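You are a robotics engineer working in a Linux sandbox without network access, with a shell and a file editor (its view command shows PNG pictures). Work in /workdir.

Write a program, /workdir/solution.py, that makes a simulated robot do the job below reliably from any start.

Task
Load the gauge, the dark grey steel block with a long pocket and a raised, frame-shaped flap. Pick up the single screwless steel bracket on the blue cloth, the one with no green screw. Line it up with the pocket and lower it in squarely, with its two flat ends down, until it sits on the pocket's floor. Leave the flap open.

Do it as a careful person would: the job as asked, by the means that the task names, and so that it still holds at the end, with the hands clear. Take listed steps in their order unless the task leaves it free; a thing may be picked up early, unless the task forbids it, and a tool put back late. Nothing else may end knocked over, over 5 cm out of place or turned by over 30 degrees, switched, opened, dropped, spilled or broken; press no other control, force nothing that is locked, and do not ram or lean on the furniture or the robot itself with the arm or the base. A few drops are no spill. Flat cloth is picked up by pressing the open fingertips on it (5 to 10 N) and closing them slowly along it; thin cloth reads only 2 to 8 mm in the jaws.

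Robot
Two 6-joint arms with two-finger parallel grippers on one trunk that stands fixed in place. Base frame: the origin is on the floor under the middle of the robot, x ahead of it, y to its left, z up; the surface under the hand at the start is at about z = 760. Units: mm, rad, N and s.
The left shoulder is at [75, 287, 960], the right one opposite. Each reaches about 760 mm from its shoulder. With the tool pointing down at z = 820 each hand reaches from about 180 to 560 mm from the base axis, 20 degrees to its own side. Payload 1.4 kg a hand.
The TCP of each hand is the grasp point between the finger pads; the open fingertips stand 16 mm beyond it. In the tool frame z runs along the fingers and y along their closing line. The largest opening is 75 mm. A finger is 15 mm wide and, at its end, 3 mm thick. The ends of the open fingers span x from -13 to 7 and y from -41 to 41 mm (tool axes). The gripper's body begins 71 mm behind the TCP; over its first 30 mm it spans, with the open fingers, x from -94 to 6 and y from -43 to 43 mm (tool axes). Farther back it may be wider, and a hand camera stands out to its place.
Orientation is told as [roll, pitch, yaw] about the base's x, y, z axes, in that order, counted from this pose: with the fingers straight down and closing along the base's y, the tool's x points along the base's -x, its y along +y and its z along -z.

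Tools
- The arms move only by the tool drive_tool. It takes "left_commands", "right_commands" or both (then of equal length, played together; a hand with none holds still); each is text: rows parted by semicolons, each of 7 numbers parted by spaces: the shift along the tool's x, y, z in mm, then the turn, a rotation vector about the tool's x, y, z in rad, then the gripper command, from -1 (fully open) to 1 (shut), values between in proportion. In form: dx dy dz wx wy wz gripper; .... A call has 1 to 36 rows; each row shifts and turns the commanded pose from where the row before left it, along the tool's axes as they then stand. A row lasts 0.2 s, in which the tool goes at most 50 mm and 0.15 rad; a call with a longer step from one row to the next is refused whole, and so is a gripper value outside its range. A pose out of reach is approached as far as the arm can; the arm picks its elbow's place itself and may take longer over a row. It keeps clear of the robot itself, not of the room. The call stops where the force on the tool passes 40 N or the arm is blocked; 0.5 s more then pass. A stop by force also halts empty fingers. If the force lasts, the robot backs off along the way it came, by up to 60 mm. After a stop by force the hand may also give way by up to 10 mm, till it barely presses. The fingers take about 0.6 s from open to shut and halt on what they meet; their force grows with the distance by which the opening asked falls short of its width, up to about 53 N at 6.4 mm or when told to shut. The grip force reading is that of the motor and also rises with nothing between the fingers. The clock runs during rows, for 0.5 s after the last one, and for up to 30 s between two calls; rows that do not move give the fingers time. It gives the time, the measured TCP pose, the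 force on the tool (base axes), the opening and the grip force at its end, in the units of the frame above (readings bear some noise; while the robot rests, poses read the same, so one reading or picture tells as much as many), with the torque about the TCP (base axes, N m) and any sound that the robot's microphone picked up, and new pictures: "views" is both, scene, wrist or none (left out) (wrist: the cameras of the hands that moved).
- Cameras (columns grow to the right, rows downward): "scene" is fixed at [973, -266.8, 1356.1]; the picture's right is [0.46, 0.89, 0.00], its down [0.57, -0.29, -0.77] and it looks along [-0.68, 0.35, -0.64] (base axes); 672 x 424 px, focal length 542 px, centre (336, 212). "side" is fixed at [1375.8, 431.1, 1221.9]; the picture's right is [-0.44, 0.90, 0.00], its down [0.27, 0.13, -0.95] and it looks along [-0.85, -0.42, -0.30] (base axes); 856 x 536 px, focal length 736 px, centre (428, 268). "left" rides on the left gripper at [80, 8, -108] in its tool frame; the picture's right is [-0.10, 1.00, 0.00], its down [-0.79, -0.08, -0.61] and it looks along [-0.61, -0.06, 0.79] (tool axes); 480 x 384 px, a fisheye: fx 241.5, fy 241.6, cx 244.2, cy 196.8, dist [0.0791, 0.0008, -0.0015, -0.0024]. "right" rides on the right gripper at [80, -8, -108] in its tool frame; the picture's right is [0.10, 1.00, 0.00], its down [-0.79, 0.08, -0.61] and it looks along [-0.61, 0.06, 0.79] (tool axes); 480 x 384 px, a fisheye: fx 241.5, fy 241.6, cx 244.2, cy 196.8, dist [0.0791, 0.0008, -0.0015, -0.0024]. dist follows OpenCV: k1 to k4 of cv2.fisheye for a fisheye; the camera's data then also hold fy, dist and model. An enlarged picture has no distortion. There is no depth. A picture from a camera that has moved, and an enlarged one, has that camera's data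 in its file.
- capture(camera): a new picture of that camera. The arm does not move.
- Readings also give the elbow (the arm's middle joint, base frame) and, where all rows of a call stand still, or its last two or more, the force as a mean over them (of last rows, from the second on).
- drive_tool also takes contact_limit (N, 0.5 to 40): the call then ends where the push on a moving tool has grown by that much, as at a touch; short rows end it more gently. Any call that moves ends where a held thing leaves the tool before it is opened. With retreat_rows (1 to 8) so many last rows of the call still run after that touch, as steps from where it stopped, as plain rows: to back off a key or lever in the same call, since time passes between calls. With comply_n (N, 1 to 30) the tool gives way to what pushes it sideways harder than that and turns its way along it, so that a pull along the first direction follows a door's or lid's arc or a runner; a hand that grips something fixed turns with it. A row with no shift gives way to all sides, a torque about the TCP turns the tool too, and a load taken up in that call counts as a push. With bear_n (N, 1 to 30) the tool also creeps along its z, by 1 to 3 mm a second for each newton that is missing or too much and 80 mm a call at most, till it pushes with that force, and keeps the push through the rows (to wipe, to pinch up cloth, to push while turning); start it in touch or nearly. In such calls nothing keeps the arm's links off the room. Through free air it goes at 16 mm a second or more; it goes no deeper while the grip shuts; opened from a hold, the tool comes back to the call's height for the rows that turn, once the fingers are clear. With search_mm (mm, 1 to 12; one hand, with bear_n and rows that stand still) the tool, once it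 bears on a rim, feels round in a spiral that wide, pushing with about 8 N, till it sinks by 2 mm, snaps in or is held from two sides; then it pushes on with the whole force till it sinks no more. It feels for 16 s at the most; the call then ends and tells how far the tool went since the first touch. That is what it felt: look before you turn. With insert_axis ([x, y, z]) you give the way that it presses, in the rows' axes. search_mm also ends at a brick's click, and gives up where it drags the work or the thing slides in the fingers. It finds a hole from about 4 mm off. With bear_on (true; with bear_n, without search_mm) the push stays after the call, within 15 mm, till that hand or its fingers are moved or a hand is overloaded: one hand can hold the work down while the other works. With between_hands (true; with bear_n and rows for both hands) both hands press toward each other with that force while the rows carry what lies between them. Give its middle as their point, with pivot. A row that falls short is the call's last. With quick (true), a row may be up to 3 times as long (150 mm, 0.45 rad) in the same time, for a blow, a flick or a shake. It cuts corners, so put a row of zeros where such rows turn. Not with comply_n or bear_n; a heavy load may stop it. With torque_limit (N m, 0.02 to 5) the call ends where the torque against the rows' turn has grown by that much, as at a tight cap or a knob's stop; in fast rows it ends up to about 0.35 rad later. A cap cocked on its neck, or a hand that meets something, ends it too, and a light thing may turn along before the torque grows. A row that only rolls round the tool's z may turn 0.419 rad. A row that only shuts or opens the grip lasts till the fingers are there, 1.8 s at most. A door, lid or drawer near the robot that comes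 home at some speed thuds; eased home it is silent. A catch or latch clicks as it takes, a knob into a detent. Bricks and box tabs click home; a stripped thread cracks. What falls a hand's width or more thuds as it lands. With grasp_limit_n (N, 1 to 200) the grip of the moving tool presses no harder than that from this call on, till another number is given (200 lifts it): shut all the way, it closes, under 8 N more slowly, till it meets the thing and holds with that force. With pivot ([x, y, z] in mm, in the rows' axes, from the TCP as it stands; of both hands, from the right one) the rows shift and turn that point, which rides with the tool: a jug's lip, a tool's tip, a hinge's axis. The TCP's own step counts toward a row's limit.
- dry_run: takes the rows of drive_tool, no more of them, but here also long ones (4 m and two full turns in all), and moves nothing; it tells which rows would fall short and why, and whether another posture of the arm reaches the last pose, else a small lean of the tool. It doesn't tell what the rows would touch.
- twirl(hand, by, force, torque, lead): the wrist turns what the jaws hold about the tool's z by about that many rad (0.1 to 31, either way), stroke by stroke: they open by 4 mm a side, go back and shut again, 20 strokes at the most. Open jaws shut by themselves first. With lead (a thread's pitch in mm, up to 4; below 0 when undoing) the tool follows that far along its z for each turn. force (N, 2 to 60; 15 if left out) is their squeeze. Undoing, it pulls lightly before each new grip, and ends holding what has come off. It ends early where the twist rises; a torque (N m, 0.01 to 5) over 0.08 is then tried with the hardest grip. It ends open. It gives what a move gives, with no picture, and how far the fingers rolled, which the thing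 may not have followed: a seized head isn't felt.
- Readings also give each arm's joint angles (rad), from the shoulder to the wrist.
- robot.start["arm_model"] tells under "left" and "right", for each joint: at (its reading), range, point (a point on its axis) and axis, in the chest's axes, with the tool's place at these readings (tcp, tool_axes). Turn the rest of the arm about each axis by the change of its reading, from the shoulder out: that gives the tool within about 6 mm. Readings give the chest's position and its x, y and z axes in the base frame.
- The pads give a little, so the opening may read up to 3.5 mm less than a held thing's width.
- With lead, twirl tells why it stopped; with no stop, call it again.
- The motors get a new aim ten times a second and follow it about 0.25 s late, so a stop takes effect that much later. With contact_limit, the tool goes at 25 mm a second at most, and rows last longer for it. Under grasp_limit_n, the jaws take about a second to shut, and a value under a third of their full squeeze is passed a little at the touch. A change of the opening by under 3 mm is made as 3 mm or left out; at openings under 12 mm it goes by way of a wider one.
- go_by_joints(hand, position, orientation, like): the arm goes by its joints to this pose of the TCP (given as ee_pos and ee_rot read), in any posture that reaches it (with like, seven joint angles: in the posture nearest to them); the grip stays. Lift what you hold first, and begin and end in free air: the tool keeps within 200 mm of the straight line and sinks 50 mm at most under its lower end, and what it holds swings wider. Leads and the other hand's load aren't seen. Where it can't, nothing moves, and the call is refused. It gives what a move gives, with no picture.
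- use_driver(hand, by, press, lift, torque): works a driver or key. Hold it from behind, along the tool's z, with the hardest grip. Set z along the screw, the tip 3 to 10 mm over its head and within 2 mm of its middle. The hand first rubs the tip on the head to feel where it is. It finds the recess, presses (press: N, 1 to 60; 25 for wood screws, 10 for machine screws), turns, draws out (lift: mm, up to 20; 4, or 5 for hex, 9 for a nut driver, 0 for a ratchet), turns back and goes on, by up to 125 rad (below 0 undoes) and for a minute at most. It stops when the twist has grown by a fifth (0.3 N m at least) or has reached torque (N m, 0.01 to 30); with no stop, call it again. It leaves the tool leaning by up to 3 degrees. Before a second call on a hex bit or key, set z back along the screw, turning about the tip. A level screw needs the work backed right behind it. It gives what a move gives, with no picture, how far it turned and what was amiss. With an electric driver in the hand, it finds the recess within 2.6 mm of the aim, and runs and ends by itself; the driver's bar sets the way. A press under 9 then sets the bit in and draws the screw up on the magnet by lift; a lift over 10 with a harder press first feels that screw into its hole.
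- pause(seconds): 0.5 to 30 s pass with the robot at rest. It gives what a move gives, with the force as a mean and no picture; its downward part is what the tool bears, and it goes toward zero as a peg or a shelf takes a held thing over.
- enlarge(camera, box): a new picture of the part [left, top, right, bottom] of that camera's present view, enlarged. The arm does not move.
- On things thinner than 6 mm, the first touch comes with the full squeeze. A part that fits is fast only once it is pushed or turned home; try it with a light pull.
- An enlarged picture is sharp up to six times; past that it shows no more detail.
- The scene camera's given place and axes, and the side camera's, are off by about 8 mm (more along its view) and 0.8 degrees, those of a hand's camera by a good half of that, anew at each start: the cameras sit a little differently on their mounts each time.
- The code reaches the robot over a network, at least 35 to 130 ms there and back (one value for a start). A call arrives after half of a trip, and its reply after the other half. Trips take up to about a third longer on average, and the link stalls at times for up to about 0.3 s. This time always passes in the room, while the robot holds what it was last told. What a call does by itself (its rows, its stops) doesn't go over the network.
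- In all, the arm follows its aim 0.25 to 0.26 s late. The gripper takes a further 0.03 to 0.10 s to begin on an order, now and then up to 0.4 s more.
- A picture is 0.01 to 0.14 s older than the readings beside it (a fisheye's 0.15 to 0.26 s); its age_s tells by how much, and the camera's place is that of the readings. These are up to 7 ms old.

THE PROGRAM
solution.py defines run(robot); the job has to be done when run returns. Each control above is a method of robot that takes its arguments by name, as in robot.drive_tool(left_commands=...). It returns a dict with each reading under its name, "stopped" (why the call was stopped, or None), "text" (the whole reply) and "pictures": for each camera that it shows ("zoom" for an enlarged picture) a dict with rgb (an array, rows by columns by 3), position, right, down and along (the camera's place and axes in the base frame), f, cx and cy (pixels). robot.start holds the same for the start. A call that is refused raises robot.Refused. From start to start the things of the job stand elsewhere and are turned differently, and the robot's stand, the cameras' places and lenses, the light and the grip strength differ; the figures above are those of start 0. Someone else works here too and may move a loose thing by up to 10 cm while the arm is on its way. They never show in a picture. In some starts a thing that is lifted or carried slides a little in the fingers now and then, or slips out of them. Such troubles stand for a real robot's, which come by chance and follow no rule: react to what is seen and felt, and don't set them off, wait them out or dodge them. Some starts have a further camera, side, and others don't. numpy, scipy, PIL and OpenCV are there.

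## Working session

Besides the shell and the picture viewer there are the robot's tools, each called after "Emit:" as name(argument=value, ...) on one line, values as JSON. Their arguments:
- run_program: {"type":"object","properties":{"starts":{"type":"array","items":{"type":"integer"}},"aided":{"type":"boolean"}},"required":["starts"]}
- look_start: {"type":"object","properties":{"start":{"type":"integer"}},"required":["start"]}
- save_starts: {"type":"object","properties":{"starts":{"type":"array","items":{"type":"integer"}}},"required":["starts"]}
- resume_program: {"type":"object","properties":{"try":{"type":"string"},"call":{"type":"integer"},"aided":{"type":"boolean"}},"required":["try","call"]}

Start 0 reads:
clock: 0.0
left_ee_pos: [254.7, 100.9, 1025.6]
left_ee_rot: [0.003, -0.007, -0.002]
left_force: [0.2, 0.9, 0.1]
left_wrist_torque: [0.02, -0.03, 0.01]
left_gripper_width: 74.9
left_grip_force: 0.0
left_joint angles: [0.7, 0.161, 0.0, 1.468, 1.51, 1.578, 0.696]
left_elbow: [107.9, 260.0, 1220.9]
right_ee_pos: [304.8, -133.8, 975.5]
right_ee_rot: [0.009, -0.002, 0.002]
right_force: [-0.7, -0.5, 0.2]
right_wrist_torque: [-0.01, -0.01, 0.0]
right_gripper_width: 74.9
right_grip_force: 0.0
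right_joint angles: [0.518, 0.229, 0.0, 1.588, 1.319, 1.564, 0.517]
right_elbow: [129.1, -260.0, 1217.0]
chest position: [-0.2, 0.3, 960.0]
chest axes: [[1.0, 0.0004, 0.0], [-0.0004, 1.0, 0.0], [0.0, 0.0, 1.0]]
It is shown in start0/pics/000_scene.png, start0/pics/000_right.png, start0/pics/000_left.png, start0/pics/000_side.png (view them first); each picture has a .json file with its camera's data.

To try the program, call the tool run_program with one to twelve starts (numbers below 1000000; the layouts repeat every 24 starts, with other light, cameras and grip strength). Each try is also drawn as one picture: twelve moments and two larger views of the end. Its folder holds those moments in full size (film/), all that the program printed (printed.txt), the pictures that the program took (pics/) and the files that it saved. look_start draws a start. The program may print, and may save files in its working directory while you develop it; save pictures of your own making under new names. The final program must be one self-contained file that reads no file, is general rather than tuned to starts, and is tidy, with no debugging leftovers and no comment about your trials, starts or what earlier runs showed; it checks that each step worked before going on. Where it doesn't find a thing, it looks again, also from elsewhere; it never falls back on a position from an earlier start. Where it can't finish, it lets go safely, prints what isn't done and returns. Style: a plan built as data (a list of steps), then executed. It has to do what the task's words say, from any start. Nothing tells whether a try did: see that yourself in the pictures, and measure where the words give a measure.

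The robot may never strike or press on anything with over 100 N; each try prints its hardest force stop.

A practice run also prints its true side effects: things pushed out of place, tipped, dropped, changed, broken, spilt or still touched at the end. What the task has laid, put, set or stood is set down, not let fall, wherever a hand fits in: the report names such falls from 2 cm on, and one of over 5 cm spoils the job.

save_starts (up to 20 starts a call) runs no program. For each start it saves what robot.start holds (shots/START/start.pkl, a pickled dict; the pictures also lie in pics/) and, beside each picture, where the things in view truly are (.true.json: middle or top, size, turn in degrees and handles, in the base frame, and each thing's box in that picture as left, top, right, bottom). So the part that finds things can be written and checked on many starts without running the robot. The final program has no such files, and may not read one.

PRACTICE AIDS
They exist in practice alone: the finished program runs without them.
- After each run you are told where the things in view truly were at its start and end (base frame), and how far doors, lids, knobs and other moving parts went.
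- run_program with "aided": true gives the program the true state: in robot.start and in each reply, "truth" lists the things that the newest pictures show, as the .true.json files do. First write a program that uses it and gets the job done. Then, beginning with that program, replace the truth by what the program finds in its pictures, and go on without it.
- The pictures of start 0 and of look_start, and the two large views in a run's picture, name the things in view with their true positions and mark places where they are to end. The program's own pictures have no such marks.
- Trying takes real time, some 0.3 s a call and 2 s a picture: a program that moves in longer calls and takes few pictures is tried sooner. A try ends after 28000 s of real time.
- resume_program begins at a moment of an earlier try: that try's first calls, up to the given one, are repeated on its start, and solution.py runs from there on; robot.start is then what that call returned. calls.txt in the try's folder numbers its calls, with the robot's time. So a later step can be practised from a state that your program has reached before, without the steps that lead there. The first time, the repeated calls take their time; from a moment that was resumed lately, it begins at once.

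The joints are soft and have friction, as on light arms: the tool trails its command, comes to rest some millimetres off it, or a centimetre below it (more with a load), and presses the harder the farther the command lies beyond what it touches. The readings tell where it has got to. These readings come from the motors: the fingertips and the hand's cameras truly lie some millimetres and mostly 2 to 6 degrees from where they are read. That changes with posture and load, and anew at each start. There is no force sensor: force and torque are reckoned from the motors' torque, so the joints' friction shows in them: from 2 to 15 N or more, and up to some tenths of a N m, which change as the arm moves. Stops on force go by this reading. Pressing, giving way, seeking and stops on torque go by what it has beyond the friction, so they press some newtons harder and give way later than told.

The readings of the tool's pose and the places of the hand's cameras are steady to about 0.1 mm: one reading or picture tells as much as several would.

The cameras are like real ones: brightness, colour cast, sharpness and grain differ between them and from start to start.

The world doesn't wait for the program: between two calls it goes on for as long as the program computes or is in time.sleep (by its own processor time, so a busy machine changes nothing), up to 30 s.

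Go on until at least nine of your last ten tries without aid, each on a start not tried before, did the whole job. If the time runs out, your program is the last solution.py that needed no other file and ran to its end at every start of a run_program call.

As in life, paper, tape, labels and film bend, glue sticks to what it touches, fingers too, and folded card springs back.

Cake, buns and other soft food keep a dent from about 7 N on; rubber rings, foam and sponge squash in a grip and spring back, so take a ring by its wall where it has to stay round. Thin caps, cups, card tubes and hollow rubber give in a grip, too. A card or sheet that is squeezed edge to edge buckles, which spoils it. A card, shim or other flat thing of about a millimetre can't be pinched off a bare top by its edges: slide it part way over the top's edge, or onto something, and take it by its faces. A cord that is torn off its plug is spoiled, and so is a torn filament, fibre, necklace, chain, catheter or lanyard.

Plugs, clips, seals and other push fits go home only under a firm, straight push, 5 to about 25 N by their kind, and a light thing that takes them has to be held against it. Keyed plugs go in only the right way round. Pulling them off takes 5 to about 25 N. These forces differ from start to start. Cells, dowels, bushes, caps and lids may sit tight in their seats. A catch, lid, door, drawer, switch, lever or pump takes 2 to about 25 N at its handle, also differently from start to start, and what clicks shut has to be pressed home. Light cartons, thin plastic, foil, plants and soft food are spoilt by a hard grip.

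```bash
cd /workdir && ls -laR . | head -50 && cat start0/pics/*.json; nproc; python3 -c "import cv2, numpy, scipy; print(cv2.__version__, numpy.__version__, scipy.__version__)"
```

```text
.:
total 16
drwxr-xr-x  4 agent agent 4096 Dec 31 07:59 .
drwxr-xr-x 22 root  root  4096 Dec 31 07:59 ..
drwxr-xr-x  2 agent agent 4096 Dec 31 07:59 pics
drwxr-xr-x  3 agent agent 4096 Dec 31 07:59 start0

./pics:
total 8
drwxr-xr-x 2 agent agent 4096 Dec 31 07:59 .
drwxr-xr-x 4 agent agent 4096 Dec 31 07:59 ..

./start0:
total 12
drwxr-xr-x 3 agent agent 4096 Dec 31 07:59 .
drwxr-xr-x 4 agent agent 4096 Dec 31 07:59 ..
drwxr-xr-x 2 agent agent 4096 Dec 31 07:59 pics

./start0/pics:
total 1520
drwxr-xr-x 2 agent agent   4096 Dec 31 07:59 .
drwxr-xr-x 3 agent agent   4096 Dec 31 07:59 ..
-rw-r--r-- 1 agent agent    273 Jan  1  1970 000_left.json
-rw-r--r-- 1 agent agent 251948 Jan  1  1970 000_left.png
-rw-r--r-- 1 agent agent    273 Jan  1  1970 000_right.json
-rw-r--r-- 1 agent agent 239901 Jan  1  1970 000_right.png
-rw-r--r-- 1 agent agent    196 Jan  1  1970 000_scene.json
-rw-r--r-- 1 agent agent 403039 Jan  1  1970 000_scene.png
-rw-r--r-- 1 agent agent    196 Jan  1  1970 000_side.json
-rw-r--r-- 1 agent agent 630091 Jan  1  1970 000_side.png
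{"position": [173.9, 108.2, 1133.0], "right": [0.0994, 0.995, 0.0051], "down": [0.7825, -0.0814, 0.6173], "along": [0.6147, -0.0573, -0.7866], "f": 241.5, "cx": 244.2, "cy": 196.8, "fy": 241.6, "dist": [0.0791, 0.0008, -0.0015, -0.0024], "model": "fisheye", "age_s": 0.195}{"position": [224.4, -143.3, 1083.0], "right": [-0.0994, 0.995, 0.0097], "down": [0.7856, 0.0724, 0.6145], "along": [0.6108, 0.0687, -0.7888], "f": 241.5, "cx": 244.2, "cy": 196.8, "fy": 241.6, "dist": [0.0791, 0.0008, -0.0015, -0.0024], "model": "fisheye", "age_s": 0.196}{"position": [973.0, -266.8, 1356.1], "right": [0.4558, 0.8901, 0.0], "down": [0.5715, -0.2926, -0.7667], "along": [-0.6824, 0.3494, -0.6421], "f": 542.3, "cx": 336.0, "cy": 212.0, "age_s": 0.099}{"position": [1375.8, 431.1, 1221.9], "right": [-0.4434, 0.8963, 0.0], "down": [0.2692, 0.1332, -0.9538], "along": [-0.8549, -0.423, -0.3004], "f": 736.3, "cx": 428.0, "cy": 268.0, "age_s": 0.095}2
4.12.0 2.3.5 1.16.1
```

View /workdir/start0/pics/000_scene.png

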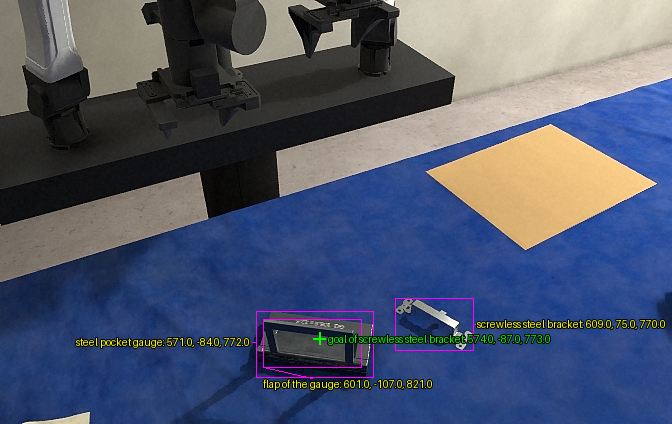

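View /workdir/start0/pics/000_right.png

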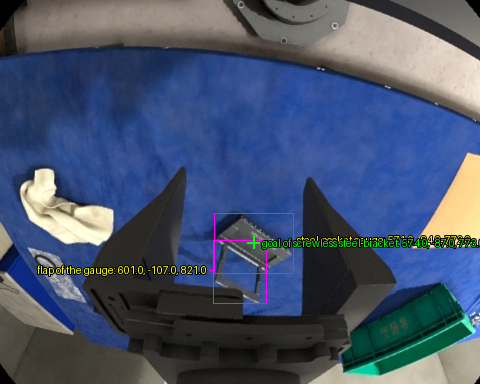

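View /workdir/start0/pics/000_left.png

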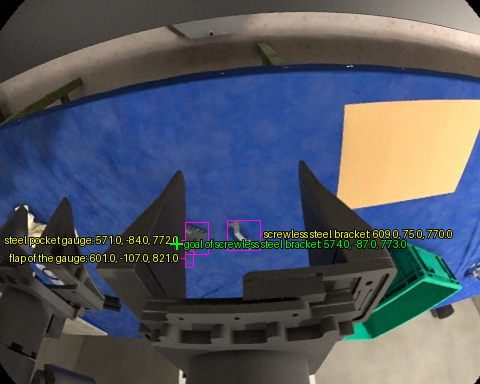

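View /workdir/start0/pics/000_side.png

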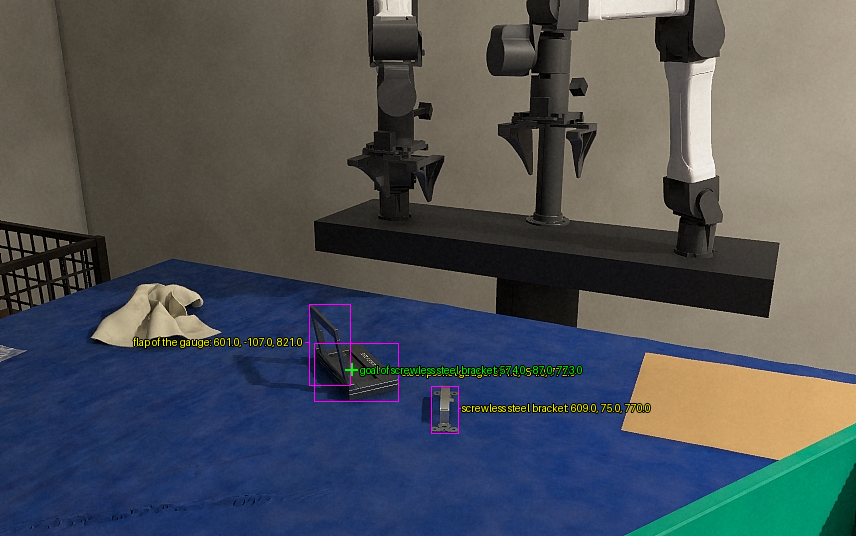

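Emit:
save_starts(starts=[0,1,2,3,4,5,6,7,8,9,10,11,12,13,14,15,16,17,18,19])

```text
shots/0: start.pkl, pics/000_scene.true.json, pics/000_right.true.json, pics/000_left.true.json, pics/000_side.true.json
shots/1: start.pkl, pics/000_scene.true.json, pics/000_right.true.json, pics/000_left.true.json, pics/000_side.true.json
shots/2: start.pkl, pics/000_scene.true.json, pics/000_right.true.json, pics/000_left.true.json, pics/000_side.true.json
shots/3: start.pkl, pics/000_scene.true.json, pics/000_right.true.json, pics/000_left.true.json, pics/000_side.true.json
shots/4: start.pkl, pics/000_scene.true.json, pics/000_right.true.json, pics/000_left.true.json, pics/000_side.true.json
shots/5: start.pkl, pics/000_scene.true.json, pics/000_right.true.json, pics/000_left.true.json, pics/000_side.true.json
shots/6: start.pkl, pics/000_scene.true.json, pics/000_right.true.json, pics/000_left.true.json, pics/000_side.true.json
shots/7: start.pkl, pics/000_scene.true.json, pics/000_right.true.json, pics/000_left.true.json, pics/000_side.true.json
shots/8: start.pkl, pics/000_scene.true.json, pics/000_right.true.json, pics/000_left.true.json, pics/000_side.true.json
shots/9: start.pkl, pics/000_scene.true.json, pics/000_right.true.json, pics/000_left.true.json, pics/000_side.true.json
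shots/10: start.pkl, pics/000_scene.true.json, pics/000_right.true.json, pics/000_left.true.json, pics/000_side.true.json
shots/11: start.pkl, pics/000_scene.true.json, pics/000_right.true.json, pics/000_left.true.json, pics/000_side.true.json
shots/12: start.pkl, pics/000_scene.true.json, pics/000_right.true.json, pics/000_left.true.json, pics/000_side.true.json
shots/13: start.pkl, pics/000_scene.true.json, pics/000_right.true.json, pics/000_left.true.json, pics/000_side.true.json
shots/14: start.pkl, pics/000_scene.true.json, pics/000_right.true.json, pics/000_left.true.json, pics/000_side.true.json
shots/15: start.pkl, pics/000_scene.true.json, pics/000_right.true.json, pics/000_left.true.json, pics/000_side.true.json
shots/16: start.pkl, pics/000_scene.true.json, pics/000_right.true.json, pics/000_left.true.json, pics/000_side.true.json
shots/17: start.pkl, pics/000_scene.true.json, pics/000_right.true.json, pics/000_left.true.json, pics/000_side.true.json
shots/18: start.pkl, pics/000_scene.true.json, pics/000_right.true.json, pics/000_left.true.json, pics/000_side.true.json
shots/19: start.pkl, pics/000_scene.true.json, pics/000_right.true.json, pics/000_left.true.json, pics/000_side.true.json
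```

```bash
cd /workdir && ls shots/0 shots/0/pics; cat shots/0/pics/000_scene.true.json; echo; cat shots/1/pics/000_scene.true.json; echo; python3 -c "
import pickle
d=pickle.load(open('shots/0/start.pkl','rb'))
for k,v in d.items():
    if k=='pictures':
        for c,p in v.items(): print(c,{a:(b.shape if a=='rgb' else b) for a,b in p.items()})
    else: print(k,repr(v))
"
```

```text
shots/0:
pics
start.pkl

shots/0/pics:
000_left.json
000_left.png
000_left.true.json
000_right.json
000_right.png
000_right.true.json
000_scene.json
000_scene.png
000_scene.true.json
000_side.json
000_side.png
000_side.true.json
{"time_s": 0.0, "things": [{"name": "screwless steel bracket", "centre": [609.0, 75.0, 770.0], "size": [106.0, 33.0, 20.0], "yaw": 24.0, "tilt": 0, "foot_top_z": [760.0, 780.0], "box": [395, 298, 473, 350]}, {"name": "pocket of the gauge", "top": [574.0, -87.0, 769.0], "size": [107.0, 34.0], "yaw": -126.0}, {"name": "flap of the gauge", "centre": [601.0, -107.0, 821.0], "handles": [[606.0, -110.0, 853.0]], "moves": "turns", "axis": [0.59, 0.8, 0.0], "pivot": [596.0, -103.0, 779.0], "now": 100.0, "shut_open": [0.0, 100.0], "box": [263, 319, 361, 367]}, {"name": "steel pocket gauge", "centre": [571.0, -84.0, 772.0], "size": [140.0, 72.0, 24.0], "yaw": -126.0, "tilt": 0, "foot_top_z": [760.0, 784.0], "box": [256, 311, 373, 377]}]}
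{"time_s": 0.0, "things": [{"name": "screwless steel bracket", "centre": [426.0, 110.0, 770.0], "size": [106.0, 33.0, 20.0], "yaw": 98.0, "tilt": 0, "foot_top_z": [760.0, 780.0], "box": [381, 217, 432, 249]}, {"name": "pocket of the gauge", "top": [638.0, -71.0, 769.0], "size": [107.0, 34.0], "yaw": -69.0}, {"name": "brown liner paper", "centre": [420.0, 450.0, 760.0], "corners": [[283.0, 611.0, 760.0], [307.0, 272.0, 760.0], [557.0, 289.0, 760.0], [533.0, 628.0, 760.0]], "top_z": 761.0, "own_corners": [[557.0, 289.0, 760.0], [533.0, 628.0, 760.0], [283.0, 611.0, 760.0], [307.0, 272.0, 760.0]], "lies_open": 1.0, "box": [438, 135, 633, 246]}, {"name": "steel pocket gauge", "centre": [634.0, -72.0, 772.0], "size": [140.0, 72.0, 24.0], "yaw": -69.0, "tilt": 0, "foot_top_z": [760.0, 784.0], "box": [336, 309, 431, 403]}, {"name": "flap of the gauge", "centre": [670.0, -59.0, 821.0], "handles": [[675.0, -57.0, 853.0]], "moves": "turns", "axis": [-0.36, 0.93, 0.0], "pivot": [664.0, -61.0, 779.0], "now": 100.0, "shut_open": [0.0, 100.0], "box": [376, 310, 438, 391]}]}
stopped None
text 'clock: 0.0\nleft_ee_pos: [254.7, 100.9, 1025.6]\nleft_ee_rot: [0.003, -0.007, -0.002]\nleft_force: [0.2, 0.9, 0.1]\nleft_wrist_torque: [0.02, -0.03, 0.01]\nleft_gripper_width: 74.9\nleft_grip_force: 0.0\nleft_joint angles: [0.7, 0.161, 0.0, 1.468, 1.51, 1.578, 0.696]\nleft_elbow: [107.9, 260.0, 1220.9]\nright_ee_pos: [304.8, -133.8, 975.5]\nright_ee_rot: [0.009, -0.002, 0.002]\nright_force: [-0.7, -0.5, 0.2]\nright_wrist_torque: [-0.01, -0.01, 0.0]\nright_gripper_width: 74.9\nright_grip_force: 0.0\nright_joint angles: [0.518, 0.229, 0.0, 1.588, 1.319, 1.564, 0.517]\nright_elbow: [129.1, -260.0, 1217.0]\nchest position: [-0.2, 0.3, 960.0]\nchest axes: [[1.0, 0.0004, 0.0], [-0.0004, 1.0, 0.0], [0.0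, 0.0, 1.0]]'
clock 0.0
left_ee_pos [254.7, 100.9, 1025.6]
left_ee_rot [0.003, -0.007, -0.002]
left_force [0.2, 0.9, 0.1]
left_wrist_torque [0.02, -0.03, 0.01]
left_gripper_width 74.9
left_grip_force 0.0
left_joint angles [0.7, 0.161, 0.0, 1.468, 1.51, 1.578, 0.696]
left_elbow [107.9, 260.0, 1220.9]
right_ee_pos [304.8, -133.8, 975.5]
right_ee_rot [0.009, -0.002, 0.002]
right_force [-0.7, -0.5, 0.2]
right_wrist_torque [-0.01, -0.01, 0.0]
right_gripper_width 74.9
right_grip_force 0.0
right_joint angles [0.518, 0.229, 0.0, 1.588, 1.319, 1.564, 0.517]
right_elbow [129.1, -260.0, 1217.0]
chest position [-0.2, 0.3, 960.0]
chest axes [[1.0, 0.0004, 0.0], [-0.0004, 1.0, 0.0], [0.0, 0.0, 1.0]]
scene {'position': array([ 973. , -266.8, 1356.1]), 'right': array([0.4558, 0.8901, 0.    ]), 'down': array([ 0.5715, -0.2926, -0.7667]), 'along': array([-0.6824,  0.3494, -0.6421]), 'f': 542.3, 'cx': 336.0, 'cy': 212.0, 'age_s': 0.099, 'rgb': (424, 672, 3)}
right {'position': array([ 224.4, -143.3, 1083. ]), 'right': array([-0.0994,  0.995 ,  0.0097]), 'down': array([0.7856, 0.0724, 0.6145]), 'along': array([ 0.6108,  0.0687, -0.7888]), 'f': 241.5, 'cx': 244.2, 'cy': 196.8, 'fy': 241.6, 'dist': array([ 0.0791,  0.0008, -0.0015, -0.0024]), 'model': 'fisheye', 'age_s': 0.196, 'rgb': (384, 480, 3)}
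left {'position': array([ 173.9,  108.2, 1133. ]), 'right': array([0.0994, 0.995 , 0.0051]), 'down': array([ 0.7825, -0.0814,  0.6173]), 'along': array([ 0.6147, -0.0573, -0.7866]), 'f': 241.5, 'cx': 244.2, 'cy': 196.8, 'fy': 241.6, 'dist': array([ 0.0791,  0.0008, -0.0015, -0.0024]), 'model': 'fisheye', 'age_s': 0.195, 'rgb': (384, 480, 3)}
side {'position': array([1375.8,  431.1, 1221.9]), 'right': array([-0.4434,  0.8963,  0.    ]), 'down': array([ 0.2692,  0.1332, -0.9538]), 'along': array([-0.8549, -0.423 , -0.3004]), 'f': 736.3, 'cx': 428.0, 'cy': 268.0, 'age_s': 0.095, 'rgb': (536, 856, 3)}
arm_model {'left': {'at': [0.69953, 0.16092, 0.0, 1.46817, 1.50971, 1.5776, 0.69726], 'range': [[-2.58309, 3.01942], [-1.53589, 2.05949], [0.0, 0.0], [0.03491, 3.05433], [-1.53589, 1.53589], [0.03491, 3.10669], [-2.05949, 2.05949]], 'point': [[60.0, 300.0, -40.9], [75.3, 287.1, 0.0], [75.3, 287.1, 0.0], [107.7, 259.9, 260.6], [297.5, 100.1, 306.2], [327.9, 74.6, 232.3], [297.9, 100.1, 196.9]], 'axis': [[0.0, 0.0, -1.0], [0.6439, 0.7651, 0.0], [0.0, 0.0, 0.0], [0.6439, 0.7651, 0.0], [0.6439, 0.7651, 0.0], [0.7651, -0.6439, 0.0029], [-0.0066, -0.0034, 1.0]], 'slides': [False, False, False, False, False, False, False], 'tcp': [254.7, 100.7, 65.6], 'tool_axes': [[-1.0, 0.0024, -0.0066], [0.0024, 1.0, 0.0034], [0.0066, 0.0034, -1.0]]}, 'right': {'at': [0.51871, 0.22794, 0.0, 1.5879, 1.32017, 1.56416, 0.51679], 'range': [[-2.58309, 3.01942], [-1.53589, 2.05949], [0.0, 0.0], [0.03491, 3.05433], [-1.53589, 1.53589], [0.03491, 3.10669], [-2.05949, 2.05949]], 'point': [[60.0, -300.0, -40.9], [77.4, -290.1, 0.0], [77.4, -290.1, 0.0], [129.2, -260.5, 257.2], [348.2, -135.5, 255.9], [382.9, -115.7, 182.2], [348.7, -135.0, 146.7]], 'axis': [[0.0, 0.0, 1.0], [-0.4957, 0.8685, 0.0], [0.0, 0.0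, 0.0], [-0.4957, 0.8685, 0.0], [-0.4957, 0.8685, 0.0], [-0.8685, -0.4957, -0.0057], [0.0016, 0.0086, -1.0]], 'slides': [False, False, False, False, False, False, False], 'tcp': [304.9, -133.9, 15.6], 'tool_axes': [[-1.0, -0.0018, -0.0016], [-0.0018, 1.0, 0.0086], [0.0016, 0.0086, -1.0]]}}
```

Emit:
save_starts(starts=[20,21,22,23,24,25,26,27,28,29,30,31,32,33,34,35,36,37,38,39])

```text
shots/20: start.pkl, pics/000_scene.true.json, pics/000_right.true.json, pics/000_left.true.json, pics/000_side.true.json
shots/21: start.pkl, pics/000_scene.true.json, pics/000_right.true.json, pics/000_left.true.json, pics/000_side.true.json
shots/22: start.pkl, pics/000_scene.true.json, pics/000_right.true.json, pics/000_left.true.json, pics/000_side.true.json
shots/23: start.pkl, pics/000_scene.true.json, pics/000_right.true.json, pics/000_left.true.json, pics/000_side.true.json
shots/24: start.pkl, pics/000_scene.true.json, pics/000_right.true.json, pics/000_left.true.json, pics/000_side.true.json
shots/25: start.pkl, pics/000_scene.true.json, pics/000_right.true.json, pics/000_left.true.json, pics/000_side.true.json
shots/26: start.pkl, pics/000_scene.true.json, pics/000_right.true.json, pics/000_left.true.json, pics/000_side.true.json
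shots/27: start.pkl, pics/000_scene.true.json, pics/000_right.true.json, pics/000_left.true.json, pics/000_side.true.json
shots/28: start.pkl, pics/000_scene.true.json, pics/000_right.true.json, pics/000_left.true.json, pics/000_side.true.json
shots/29: start.pkl, pics/000_scene.true.json, pics/000_right.true.json, pics/000_left.true.json, pics/000_side.true.json
shots/30: start.pkl, pics/000_scene.true.json, pics/000_right.true.json, pics/000_left.true.json, pics/000_side.true.json
shots/31: start.pkl, pics/000_scene.true.json, pics/000_right.true.json, pics/000_left.true.json, pics/000_side.true.json
shots/32: start.pkl, pics/000_scene.true.json, pics/000_right.true.json, pics/000_left.true.json, pics/000_side.true.json
shots/33: start.pkl, pics/000_scene.true.json, pics/000_right.true.json, pics/000_left.true.json, pics/000_side.true.json
shots/34: start.pkl, pics/000_scene.true.json, pics/000_right.true.json, pics/000_left.true.json, pics/000_side.true.json
shots/35: start.pkl, pics/000_scene.true.json, pics/000_right.true.json, pics/000_left.true.json, pics/000_side.true.json
shots/36: start.pkl, pics/000_scene.true.json, pics/000_right.true.json, pics/000_left.true.json, pics/000_side.true.json
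shots/37: start.pkl, pics/000_scene.true.json, pics/000_right.true.json, pics/000_left.true.json, pics/000_side.true.json
shots/38: start.pkl, pics/000_scene.true.json, pics/000_right.true.json, pics/000_left.true.json, pics/000_side.true.json
shots/39: start.pkl, pics/000_scene.true.json, pics/000_right.true.json, pics/000_left.true.json, pics/000_side.true.json
```

```bash
cd /workdir && cat > lst.py <<'E'
import json,glob,pickle,numpy as np,sys,os
for s in sorted(int(x) for x in os.listdir('shots')):
    T={}
    for f in glob.glob(f'shots/{s}/pics/*.true.json'):
        for t in json.load(open(f))['things']: T[t['name']]=t
    d=pickle.load(open(f'shots/{s}/start.pkl','rb'))
    b=T['screwless steel bracket'];g=T['steel pocket gauge'];p=T['pocket of the gauge'];f=T['flap of the gauge']
    print(s,'B',b['centre'],b['size'],b['yaw'],b['tilt'],'G',g['centre'],g['size'],g['yaw'],'P',p['top'],p['size'],'F',f['centre'],f['now'],list(d['pictures']),[k for k in T if k not in('screwless steel bracket','steel pocket gauge','pocket of the gauge','flap of the gauge')], d['chest position'])
E
python3 lst.py
```

```text
0 B [609.0, 75.0, 770.0] [106.0, 33.0, 20.0] 24.0 0 G [571.0, -84.0, 772.0] [140.0, 72.0, 24.0] -126.0 P [574.0, -87.0, 769.0] [107.0, 34.0] F [601.0, -107.0, 821.0] 100.0 ['scene', 'right', 'left', 'side'] [] [-0.2, 0.3, 960.0]
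1 B [426.0, 110.0, 770.0] [106.0, 33.0, 20.0] 98.0 0 G [634.0, -72.0, 772.0] [140.0, 72.0, 24.0] -69.0 P [638.0, -71.0, 769.0] [107.0, 34.0] F [670.0, -59.0, 821.0] 100.0 ['scene', 'right', 'left', 'side'] ['brown liner paper'] [0.1, -0.1, 960.0]
2 B [583.0, 50.0, 770.0] [106.0, 33.0, 20.0] -78.0 0 G [510.0, -238.0, 772.0] [140.0, 72.0, 24.0] 138.0 P [507.0, -241.0, 769.0] [107.0, 34.0] F [484.0, -266.0, 821.0] 100.0 ['scene', 'right', 'left', 'side'] ['brown liner paper'] [0.0, 0.0, 959.9]
3 B [502.0, -68.0, 770.0] [106.0, 33.0, 20.0] -115.0 0 G [482.0, -211.0, 772.0] [140.0, 72.0, 24.0] 32.0 P [480.0, -208.0, 769.0] [107.0, 34.0] F [462.0, -179.0, 821.0] 100.0 ['scene', 'right', 'left', 'side'] ['brown liner paper'] [0.0, 0.0, 959.9]
4 B [456.0, 114.0, 770.0] [106.0, 33.0, 20.0] -72.0 0 G [546.0, -86.0, 772.0] [140.0, 72.0, 24.0] 152.0 P [544.0, -90.0, 769.0] [107.0, 34.0] F [528.0, -120.0, 821.0] 100.0 ['scene', 'right', 'left', 'side'] ['brown liner paper'] [-0.1, -0.0, 959.8]
5 B [445.0, 124.0, 770.0] [106.0, 33.0, 20.0] -162.0 0 G [408.0, 6.0, 772.0] [140.0, 72.0, 24.0] -30.0 P [410.0, 9.0, 769.0] [107.0, 34.0] F [427.0, 39.0, 821.0] 100.0 ['scene', 'right', 'left', 'side'] ['brown liner paper'] [-0.1, -0.1, 960.0]
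6 B [430.0, 66.0, 770.0] [106.0, 33.0, 20.0] 161.0 0 G [455.0, -42.0, 772.0] [140.0, 72.0, 24.0] 19.0 P [454.0, -38.0, 769.0] [107.0, 34.0] F [443.0, -6.0, 821.0] 100.0 ['scene', 'right', 'left', 'side'] ['brown liner paper'] [0.1, 0.0, 960.0]
7 B [356.0, 116.0, 770.0] [106.0, 33.0, 20.0] -112.0 0 G [344.0, -136.0, 772.0] [140.0, 72.0, 24.0] -64.0 P [348.0, -134.0, 769.0] [107.0, 34.0] F [379.0, -119.0, 821.0] 100.0 ['scene', 'right', 'left', 'side'] ['brown liner paper'] [0.0, -0.1, 959.7]
8 B [325.0, 100.0, 770.0] [106.0, 33.0, 20.0] 90.0 0 G [427.0, -82.0, 772.0] [140.0, 72.0, 24.0] 56.0 P [424.0, -80.0, 769.0] [107.0, 34.0] F [396.0, -61.0, 821.0] 100.0 ['scene', 'right', 'left', 'side'] ['brown liner paper'] [0.1, -0.1, 960.0]
9 B [661.0, 149.0, 770.0] [106.0, 33.0, 20.0] -179.0 0 G [482.0, -161.0, 772.0] [140.0, 72.0, 24.0] 120.0 P [478.0, -163.0, 769.0] [107.0, 34.0] F [449.0, -180.0, 821.0] 100.0 ['scene', 'right', 'left', 'side'] ['brown liner paper'] [-0.1, 0.0, 960.0]
10 B [423.0, 17.0, 770.0] [106.0, 33.0, 20.0] 150.0 0 G [426.0, -140.0, 772.0] [140.0, 72.0, 24.0] -162.0 P [427.0, -144.0, 769.0] [107.0, 34.0] F [437.0, -176.0, 821.0] 100.0 ['scene', 'right', 'left', 'side'] ['brown liner paper'] [0.0, 0.2, 960.0]
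11 B [652.0, 79.0, 770.0] [106.0, 33.0, 20.0] 177.0 0 G [512.0, -188.0, 772.0] [140.0, 72.0, 24.0] -91.0 P [516.0, -188.0, 769.0] [107.0, 34.0] F [550.0, -188.0, 821.0] 100.0 ['scene', 'right', 'left', 'side'] ['brown liner paper'] [-0.1, 0.0, 959.9]
12 B [470.0, 110.0, 770.0] [106.0, 33.0, 20.0] -49.0 0 G [539.0, -238.0, 772.0] [140.0, 72.0, 24.0] -31.0 P [541.0, -235.0, 769.0] [107.0, 34.0] F [559.0, -206.0, 821.0] 100.0 ['scene', 'right', 'left', 'side'] ['brown liner paper', 'cream rag'] [-0.0, -0.1, 960.0]
13 B [372.0, 92.0, 770.0] [106.0, 33.0, 20.0] 62.0 0 G [388.0, -147.0, 772.0] [140.0, 72.0, 24.0] -172.0 P [389.0, -151.0, 769.0] [107.0, 34.0] F [394.0, -184.0, 821.0] 100.0 ['scene', 'right', 'left', 'side'] ['brown liner paper'] [-0.1, 0.1, 959.9]
14 B [693.0, 105.0, 770.0] [106.0, 33.0, 20.0] 123.0 0 G [664.0, -114.0, 772.0] [140.0, 72.0, 24.0] -104.0 P [668.0, -115.0, 769.0] [107.0, 34.0] F [701.0, -123.0, 821.0] 100.0 ['scene', 'right', 'left', 'side'] ['brown liner paper'] [-0.0, -0.0, 960.1]
15 B [430.0, 90.0, 770.0] [106.0, 33.0, 20.0] 19.0 0 G [393.0, -119.0, 772.0] [140.0, 72.0, 24.0] -122.0 P [396.0, -121.0, 769.0] [107.0, 34.0] F [425.0, -139.0, 821.0] 100.0 ['scene', 'right', 'left', 'side'] ['brown liner paper'] [0.1, -0.1, 960.0]
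16 B [385.0, 135.0, 770.0] [106.0, 33.0, 20.0] 17.0 0 G [398.0, -192.0, 772.0] [140.0, 72.0, 24.0] -1.0 P [398.0, -188.0, 769.0] [107.0, 34.0] F [399.0, -154.0, 821.0] 100.0 ['scene', 'right', 'left', 'side'] ['brown liner paper'] [-0.1, -0.2, 959.8]
17 B [487.0, -17.0, 770.0] [106.0, 33.0, 20.0] -98.0 0 G [349.0, -230.0, 772.0] [140.0, 72.0, 24.0] 53.0 P [346.0, -228.0, 769.0] [107.0, 34.0] F [319.0, -208.0, 821.0] 100.0 ['scene', 'right', 'left', 'side'] ['brown liner paper', 'cream rag'] [0.1, 0.2, 960.1]
18 B [429.0, 103.0, 770.0] [106.0, 33.0, 20.0] 9.0 0 G [457.0, -73.0, 772.0] [140.0, 72.0, 24.0] -57.0 P [460.0, -71.0, 769.0] [107.0, 34.0] F [489.0, -53.0, 821.0] 100.0 ['scene', 'right', 'left', 'side'] ['brown liner paper'] [-0.1, -0.0, 960.0]
19 B [407.0, 118.0, 770.0] [106.0, 33.0, 20.0] 6.0 0 G [397.0, -62.0, 772.0] [140.0, 72.0, 24.0] -76.0 P [401.0, -61.0, 769.0] [107.0, 34.0] F [434.0, -53.0, 821.0] 100.0 ['scene', 'right', 'left', 'side'] ['brown liner paper'] [-0.4, 0.0, 960.1]
20 B [620.0, 82.0, 770.0] [106.0, 33.0, 20.0] -46.0 0 G [575.0, -129.0, 772.0] [140.0, 72.0, 24.0] -54.0 P [578.0, -127.0, 769.0] [107.0, 34.0] F [606.0, -107.0, 821.0] 100.0 ['scene', 'right', 'left', 'side'] ['brown liner paper'] [0.2, 0.0, 960.0]
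21 B [494.0, 116.0, 770.0] [106.0, 33.0, 20.0] -68.0 0 G [495.0, -154.0, 772.0] [140.0, 72.0, 24.0] -63.0 P [499.0, -152.0, 769.0] [107.0, 34.0] F [529.0, -137.0, 821.0] 100.0 ['scene', 'right', 'left', 'side'] ['brown liner paper'] [0.0, -0.0, 960.1]
22 B [446.0, 86.0, 770.0] [106.0, 33.0, 20.0] 99.0 0 G [419.0, -221.0, 772.0] [140.0, 72.0, 24.0] -47.0 P [422.0, -218.0, 769.0] [107.0, 34.0] F [447.0, -195.0, 821.0] 100.0 ['scene', 'right', 'left', 'side'] ['brown liner paper'] [0.1, -0.1, 959.8]
23 B [464.0, -88.0, 770.0] [106.0, 33.0, 20.0] 6.0 0 G [468.0, -313.0, 772.0] [140.0, 72.0, 24.0] 102.0 P [464.0, -314.0, 769.0] [107.0, 34.0] F [431.0, -321.0, 821.0] 100.0 ['scene', 'right', 'left', 'side'] [] [-0.1, 0.1, 960.1]
24 B [609.0, 75.0, 770.0] [106.0, 33.0, 20.0] 24.0 0 G [571.0, -84.0, 772.0] [140.0, 72.0, 24.0] -126.0 P [574.0, -87.0, 769.0] [107.0, 34.0] F [601.0, -107.0, 821.0] 100.0 ['scene', 'right', 'left', 'side'] ['brown liner paper'] [0.0, -0.1, 960.1]
25 B [426.0, 110.0, 770.0] [106.0, 33.0, 20.0] 98.0 0 G [634.0, -72.0, 772.0] [140.0, 72.0, 24.0] -69.0 P [638.0, -71.0, 769.0] [107.0, 34.0] F [670.0, -59.0, 821.0] 100.0 ['scene', 'right', 'left', 'side'] ['brown liner paper'] [0.0, -0.0, 960.1]
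26 B [583.0, 50.0, 770.0] [106.0, 33.0, 20.0] -78.0 0 G [510.0, -238.0, 772.0] [140.0, 72.0, 24.0] 138.0 P [507.0, -241.0, 769.0] [107.0, 34.0] F [485.0, -266.0, 821.0] 100.0 ['scene', 'right', 'left', 'side'] ['brown liner paper'] [0.2, -0.1, 960.0]
27 B [502.0, -68.0, 770.0] [106.0, 33.0, 20.0] -115.0 0 G [482.0, -211.0, 772.0] [140.0, 72.0, 24.0] 32.0 P [480.0, -208.0, 769.0] [107.0, 34.0] F [462.0, -179.0, 821.0] 100.0 ['scene', 'right', 'left', 'side'] ['brown liner paper'] [0.1, -0.1, 960.1]
28 B [456.0, 114.0, 770.0] [106.0, 33.0, 20.0] -72.0 0 G [546.0, -86.0, 772.0] [140.0, 72.0, 24.0] 152.0 P [544.0, -90.0, 769.0] [107.0, 34.0] F [528.0, -120.0, 821.0] 100.0 ['scene', 'right', 'left', 'side'] ['brown liner paper'] [-0.1, -0.0, 960.0]
29 B [445.0, 124.0, 770.0] [106.0, 33.0, 20.0] -162.0 0 G [408.0, 6.0, 772.0] [140.0, 72.0, 24.0] -30.0 P [410.0, 9.0, 769.0] [107.0, 34.0] F [427.0, 39.0, 821.0] 100.0 ['scene', 'right', 'left', 'side'] ['brown liner paper'] [0.0, 0.1, 959.8]
30 B [430.0, 66.0, 770.0] [106.0, 33.0, 20.0] 161.0 0 G [455.0, -42.0, 772.0] [140.0, 72.0, 24.0] 19.0 P [454.0, -38.0, 769.0] [107.0, 34.0] F [443.0, -6.0, 821.0] 100.0 ['scene', 'right', 'left', 'side'] ['brown liner paper'] [-0.2, 0.0, 959.9]
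31 B [356.0, 116.0, 770.0] [106.0, 33.0, 20.0] -112.0 0 G [344.0, -136.0, 772.0] [140.0, 72.0, 24.0] -64.0 P [348.0, -134.0, 769.0] [107.0, 34.0] F [379.0, -119.0, 821.0] 100.0 ['scene', 'right', 'left', 'side'] ['brown liner paper'] [-0.2, -0.0, 960.1]
32 B [325.0, 100.0, 770.0] [106.0, 33.0, 20.0] 90.0 0 G [427.0, -82.0, 772.0] [140.0, 72.0, 24.0] 56.0 P [424.0, -80.0, 769.0] [107.0, 34.0] F [396.0, -61.0, 821.0] 100.0 ['scene', 'right', 'left', 'side'] ['brown liner paper'] [0.1, -0.1, 960.1]
33 B [661.0, 149.0, 770.0] [106.0, 33.0, 20.0] -179.0 0 G [482.0, -161.0, 772.0] [140.0, 72.0, 24.0] 120.0 P [478.0, -163.0, 769.0] [107.0, 34.0] F [449.0, -180.0, 821.0] 100.0 ['scene', 'right', 'left', 'side'] ['brown liner paper'] [0.0, -0.0, 960.1]
34 B [423.0, 17.0, 770.0] [106.0, 33.0, 20.0] 150.0 0 G [426.0, -140.0, 772.0] [140.0, 72.0, 24.0] -162.0 P [427.0, -144.0, 769.0] [107.0, 34.0] F [437.0, -176.0, 821.0] 100.0 ['scene', 'right', 'left', 'side'] ['brown liner paper'] [0.0, 0.1, 960.0]
35 B [652.0, 79.0, 770.0] [106.0, 33.0, 20.0] 177.0 0 G [512.0, -188.0, 772.0] [140.0, 72.0, 24.0] -91.0 P [516.0, -188.0, 769.0] [107.0, 34.0] F [550.0, -188.0, 821.0] 100.0 ['scene', 'right', 'left', 'side'] ['brown liner paper'] [0.1, 0.2, 960.0]
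36 B [470.0, 110.0, 770.0] [106.0, 33.0, 20.0] -48.0 0 G [539.0, -238.0, 772.0] [140.0, 72.0, 24.0] -31.0 P [541.0, -235.0, 769.0] [107.0, 34.0] F [559.0, -206.0, 821.0] 100.0 ['scene', 'right', 'left', 'side'] ['brown liner paper'] [-0.1, 0.0, 960.1]
37 B [372.0, 92.0, 770.0] [106.0, 33.0, 20.0] 62.0 0 G [388.0, -147.0, 772.0] [140.0, 72.0, 24.0] -172.0 P [389.0, -151.0, 769.0] [107.0, 34.0] F [394.0, -184.0, 821.0] 100.0 ['scene', 'right', 'left', 'side'] ['cream rag', 'brown liner paper'] [0.1, 0.2, 959.9]
38 B [693.0, 105.0, 770.0] [106.0, 33.0, 20.0] 123.0 0 G [664.0, -114.0, 772.0] [140.0, 72.0, 24.0] -104.0 P [668.0, -115.0, 769.0] [107.0, 34.0] F [701.0, -123.0, 821.0] 100.0 ['scene', 'right', 'left', 'side'] ['brown liner paper'] [-0.0, -0.1, 960.1]
39 B [430.0, 90.0, 770.0] [106.0, 33.0, 20.0] 19.0 0 G [393.0, -119.0, 772.0] [140.0, 72.0, 24.0] -122.0 P [396.0, -121.0, 769.0] [107.0, 34.0] F [425.0, -139.0, 821.0] 100.0 ['scene', 'right', 'left', 'side'] ['brown liner paper'] [0.0, 0.1, 960.0]
```

```bash
cd /workdir && mkdir -p v && cat > mont.py <<'E'
import pickle,numpy as np,sys
from PIL import Image,ImageDraw
cam=sys.argv[1]; ss=list(range(int(sys.argv[2]),int(sys.argv[3])))
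ims=[]
for s in ss:
    d=pickle.load(open(f'shots/{s}/start.pkl','rb'))
    im=Image.fromarray(d['pictures'][cam]['rgb']); ImageDraw.Draw(im).text((5,5),str(s),fill=(255,255,0)); ims.append(im)
w=max(i.size[0] for i in ims);h=max(i.size[1] for i in ims)
c=3
M=Image.new('RGB',(w*c,h*((len(ims)+c-1)//c)))
for i,im in enumerate(ims): M.paste(im,((i%c)*w,(i//c)*h))
M.save('v/m.png')
E
python3 mont.py scene 0 12; python3 -c "
import pickle,numpy as np
np.set_printoptions(suppress=True,precision=2)
for s in range(40):
    d=pickle.load(open(f'shots/{s}/start.pkl','rb'))
    p=d['pictures']
    print(s,p['scene']['position'],p['scene']['along'],p['scene']['f'],p['scene']['rgb'].shape[:2],p['side']['position'],p['side']['f'],p['right']['f'],p['right']['cx'],p['right']['dist'][0],d['right_ee_pos'])
"
```

```text
0 [ 973.  -266.8 1356.1] [-0.68  0.35 -0.64] 542.3 (424, 672) [1375.8  431.1 1221.9] 736.3 241.5 244.2 0.0791 [304.8, -133.8, 975.5]
1 [ 946.3 -326.4 1400.4] [-0.65  0.35 -0.68] 485.1 (424, 672) [1506.7   97.2 1225.5] 736.3 241.5 244.2 0.0791 [301.9, -141.3, 1010.8]
2 [1074.3 -219.9 1433.9] [-0.72  0.25 -0.65] 582.5 (424, 672) [1467.3  661.9 1147.7] 736.3 241.5 244.2 0.0791 [331.0, -214.3, 974.9]
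3 [ 816.8 -287.5 1473. ] [-0.57  0.25 -0.79] 563.1 (424, 672) [1364.8  -39.6 1333.2] 736.3 241.5 244.2 0.0791 [331.8, -269.8, 975.8]
4 [ 874.5   44.5 1512.8] [-0.61 -0.06 -0.79] 582.5 (424, 672) [ 895.1 -507.  1112.3] 671.4 241.5 244.2 0.0791 [313.6, -111.2, 975.7]
5 [ 834.3 -236.6 1288.3] [-0.71  0.41 -0.58] 582.5 (424, 672) [ 819.8  472.7 1153.1] 722.1 241.5 244.2 0.0791 [320.3, -95.8, 975.8]
6 [ 900.   -59.5 1355.1] [-0.76  0.1  -0.64] 564.3 (424, 672) [ 158.3 -613.2 1152.8] 736.3 241.5 244.2 0.0791 [256.0, -91.2, 1019.2]
7 [ 552.9  428.7 1433.5] [-0.42 -0.56 -0.71] 578.8 (424, 672) [ 847.9 -323.6 1197.2] 726.5 241.5 244.2 0.0791 [301.6, -140.4, 997.8]
8 [  51.9 -562.5 1353.2] [ 0.29  0.77 -0.57] 582.5 (424, 672) [ 896.1  305.5 1200. ] 736.3 241.5 244.2 0.0791 [257.5, -88.0, 997.1]
9 [ 905.8  261.6 1511. ] [-0.54 -0.32 -0.78] 433.3 (424, 672) [1087.1 -460.4 1104.4] 736.3 241.5 244.2 0.0791 [308.0, -127.8, 976.4]
10 [1023.6  232.5 1366.8] [-0.84 -0.14 -0.53] 582.5 (424, 672) [ -53.5  810.3 1189.3] 736.3 241.5 244.2 0.0791 [298.1, -150.0, 996.1]
11 [1349.7  -75.7 1609.9] [-0.76  0.02 -0.65] 582.5 (424, 672) [1031.3  406.6 1102.7] 683.2 241.5 244.2 0.0791 [279.1, -181.3, 1009.9]
12 [1123.6  275.2 1413.4] [-0.81 -0.23 -0.54] 582.5 (424, 672) [1191.4 -735.8 1421.7] 736.3 241.5 244.2 0.0791 [339.6, -198.5, 975.4]
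13 [1036.   292.7 1646.1] [-0.68 -0.32 -0.66] 582.5 (424, 672) [ 978.3  -73.4 1141. ] 736.3 241.5 244.2 0.0791 [303.9, -136.0, 975.3]
14 [1119.5  132.3 1347.8] [-0.76 -0.2  -0.62] 554.4 (424, 672) [ 931.9 -569.6 1177.4] 699.1 241.5 244.2 0.0791 [314.1, -109.3, 975.5]
15 [ 934.3  515.4 1328.2] [-0.77 -0.43 -0.47] 582.5 (424, 672) [1022.6 -113.6 1270.8] 736.3 241.5 244.2 0.0791 [291.9, -161.2, 997.7]
16 [ 913.6 -177.3 1430.4] [-0.73  0.19 -0.66] 582.5 (424, 672) [ 973.6  537.9 1227.6] 736.3 241.5 244.2 0.0791 [308.2, -128.8, 975.5]
17 [1010.9  161.5 1370.8] [-0.83 -0.11 -0.55] 582.5 (424, 672) [1294.7 -520.3 1230.4] 736.3 241.5 244.2 0.0791 [328.0, -285.5, 975.2]
18 [ 944.8  -92.9 1303.4] [-0.8   0.15 -0.58] 582.5 (424, 672) [ 161.2  668.5 1129.1] 736.3 241.5 244.2 0.0791 [318.8, -95.7, 975.9]
19 [-135.1 -300.7 1414. ] [ 0.54  0.56 -0.63] 582.5 (424, 672) [1065.2  204.7 1217.8] 736.3 241.5 244.2 0.0791 [257.2, -91.9, 997.9]
20 [ 897.8  377.8 1343.8] [-0.59 -0.53 -0.61] 558.2 (424, 672) [ 149.4 -615.9 1142.3] 736.3 241.5 244.2 0.0791 [341.9, -196.7, 975.3]
21 [ 948.5  532.6 1410.9] [-0.69 -0.46 -0.56] 582.5 (424, 672) [  50.4  832.2 1219. ] 736.3 241.5 244.2 0.0791 [255.9, -96.7, 1002.5]
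22 [ 895.6  200.2 1339.7] [-0.75 -0.34 -0.57] 582.5 (424, 672) [ 823.1 -533.4 1233.8] 711.6 241.5 244.2 0.0791 [320.3, -229.9, 1014.7]
23 [1175.8  225.8 1551.2] [-0.73 -0.35 -0.58] 582.5 (424, 672) [1401.7 -398.5 1187.5] 736.3 241.5 244.2 0.0791 [260.6, -293.7, 974.5]
24 [1239.9 -124.5 1650.5] [-0.71  0.09 -0.7 ] 582.5 (424, 672) [1058.6 -368.1 1089.3] 682.1 241.5 244.2 0.0791 [292.6, -160.9, 975.5]
25 [ 735.4  569.2 1391.6] [-0.39 -0.7  -0.6 ] 582.5 (424, 672) [1162.8 -142.8 1115.1] 679.9 241.5 244.2 0.0791 [262.2, -73.9, 975.5]
26 [  81.4 1076.7 2143.9] [ 0.19 -0.64 -0.75] 582.5 (424, 672) [1215.3 -211.9 1156.7] 736.3 241.5 244.2 0.0791 [293.9, -158.5, 974.8]
27 [ 968.1  143.4 1277.2] [-0.8  -0.34 -0.5 ] 582.5 (424, 672) [ 959.  -490.  1110.6] 683.0 241.5 244.2 0.0791 [321.8, -228.7, 975.7]
28 [ 716.1 -342.2 1507.4] [-0.41  0.43 -0.81] 513.6 (424, 672) [ 827.6  593.1 1141.5] 736.3 241.5 244.2 0.0791 [312.3, -119.2, 975.6]
29 [ 807.4 -122.3 1387.1] [-0.67  0.23 -0.7 ] 582.5 (424, 672) [ 989.3 -695.  1163.9] 736.3 241.5 244.2 0.0791 [315.3, -111.3, 975.5]
30 [1180.8 -325.6 1466.6] [-0.79  0.29 -0.55] 582.5 (424, 672) [1148.5  573.1 1244.4] 736.3 241.5 244.2 0.0791 [304.6, -134.0, 975.6]
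31 [ 363.8  596.5 1326.1] [-0.2  -0.79 -0.58] 573.2 (424, 672) [ 916.8   62.2 1208.8] 736.3 241.5 244.2 0.0791 [304.2, -134.3, 975.0]
32 [ 734.4  329.2 1409.7] [-0.6  -0.44 -0.67] 582.5 (424, 672) [1313.1 -138.8 1208.3] 736.3 241.5 244.2 0.0791 [306.5, -140.4, 1005.0]
33 [ 940.6 -517.3 1306.4] [-0.58  0.62 -0.53] 582.5 (424, 672) [1128.6  238.2 1247.3] 638.2 241.5 244.2 0.0791 [314.8, -114.3, 975.7]
34 [1270.2 -264.1 1503.3] [-0.79  0.28 -0.54] 582.5 (424, 672) [1319.1  617.8 1264.1] 736.3 241.5 244.2 0.0791 [333.3, -210.5, 975.3]
35 [ 846.1  356.4 1430.8] [-0.5  -0.48 -0.72] 503.6 (424, 672) [1301.8  639.  1096.7] 736.3 241.5 244.2 0.0791 [278.7, -183.0, 1020.9]
36 [1048.3  137.5 1543.6] [-0.7  -0.22 -0.68] 582.5 (424, 672) [ 944. -582. 1157.] 684.1 241.5 244.2 0.0791 [294.7, -156.3, 975.1]
37 [ 703.4 -224.  1486.9] [-0.55  0.26 -0.79] 530.3 (424, 672) [1291.1  -49.6 1278.9] 736.3 241.5 244.2 0.0791 [364.8, -222.4, 975.3]
38 [1133.5  -75.  1345.8] [-0.78  0.11 -0.61] 582.5 (424, 672) [ 996.6  510.6 1162.8] 718.6 241.5 244.2 0.0791 [316.9, -106.3, 975.0]
39 [ 505.1  456.8 1415.9] [-0.3  -0.65 -0.7 ] 582.5 (424, 672) [ 986.3 -160.6 1090.7] 725.1 241.5 244.2 0.0791 [294.8, -157.2, 975.3]
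```

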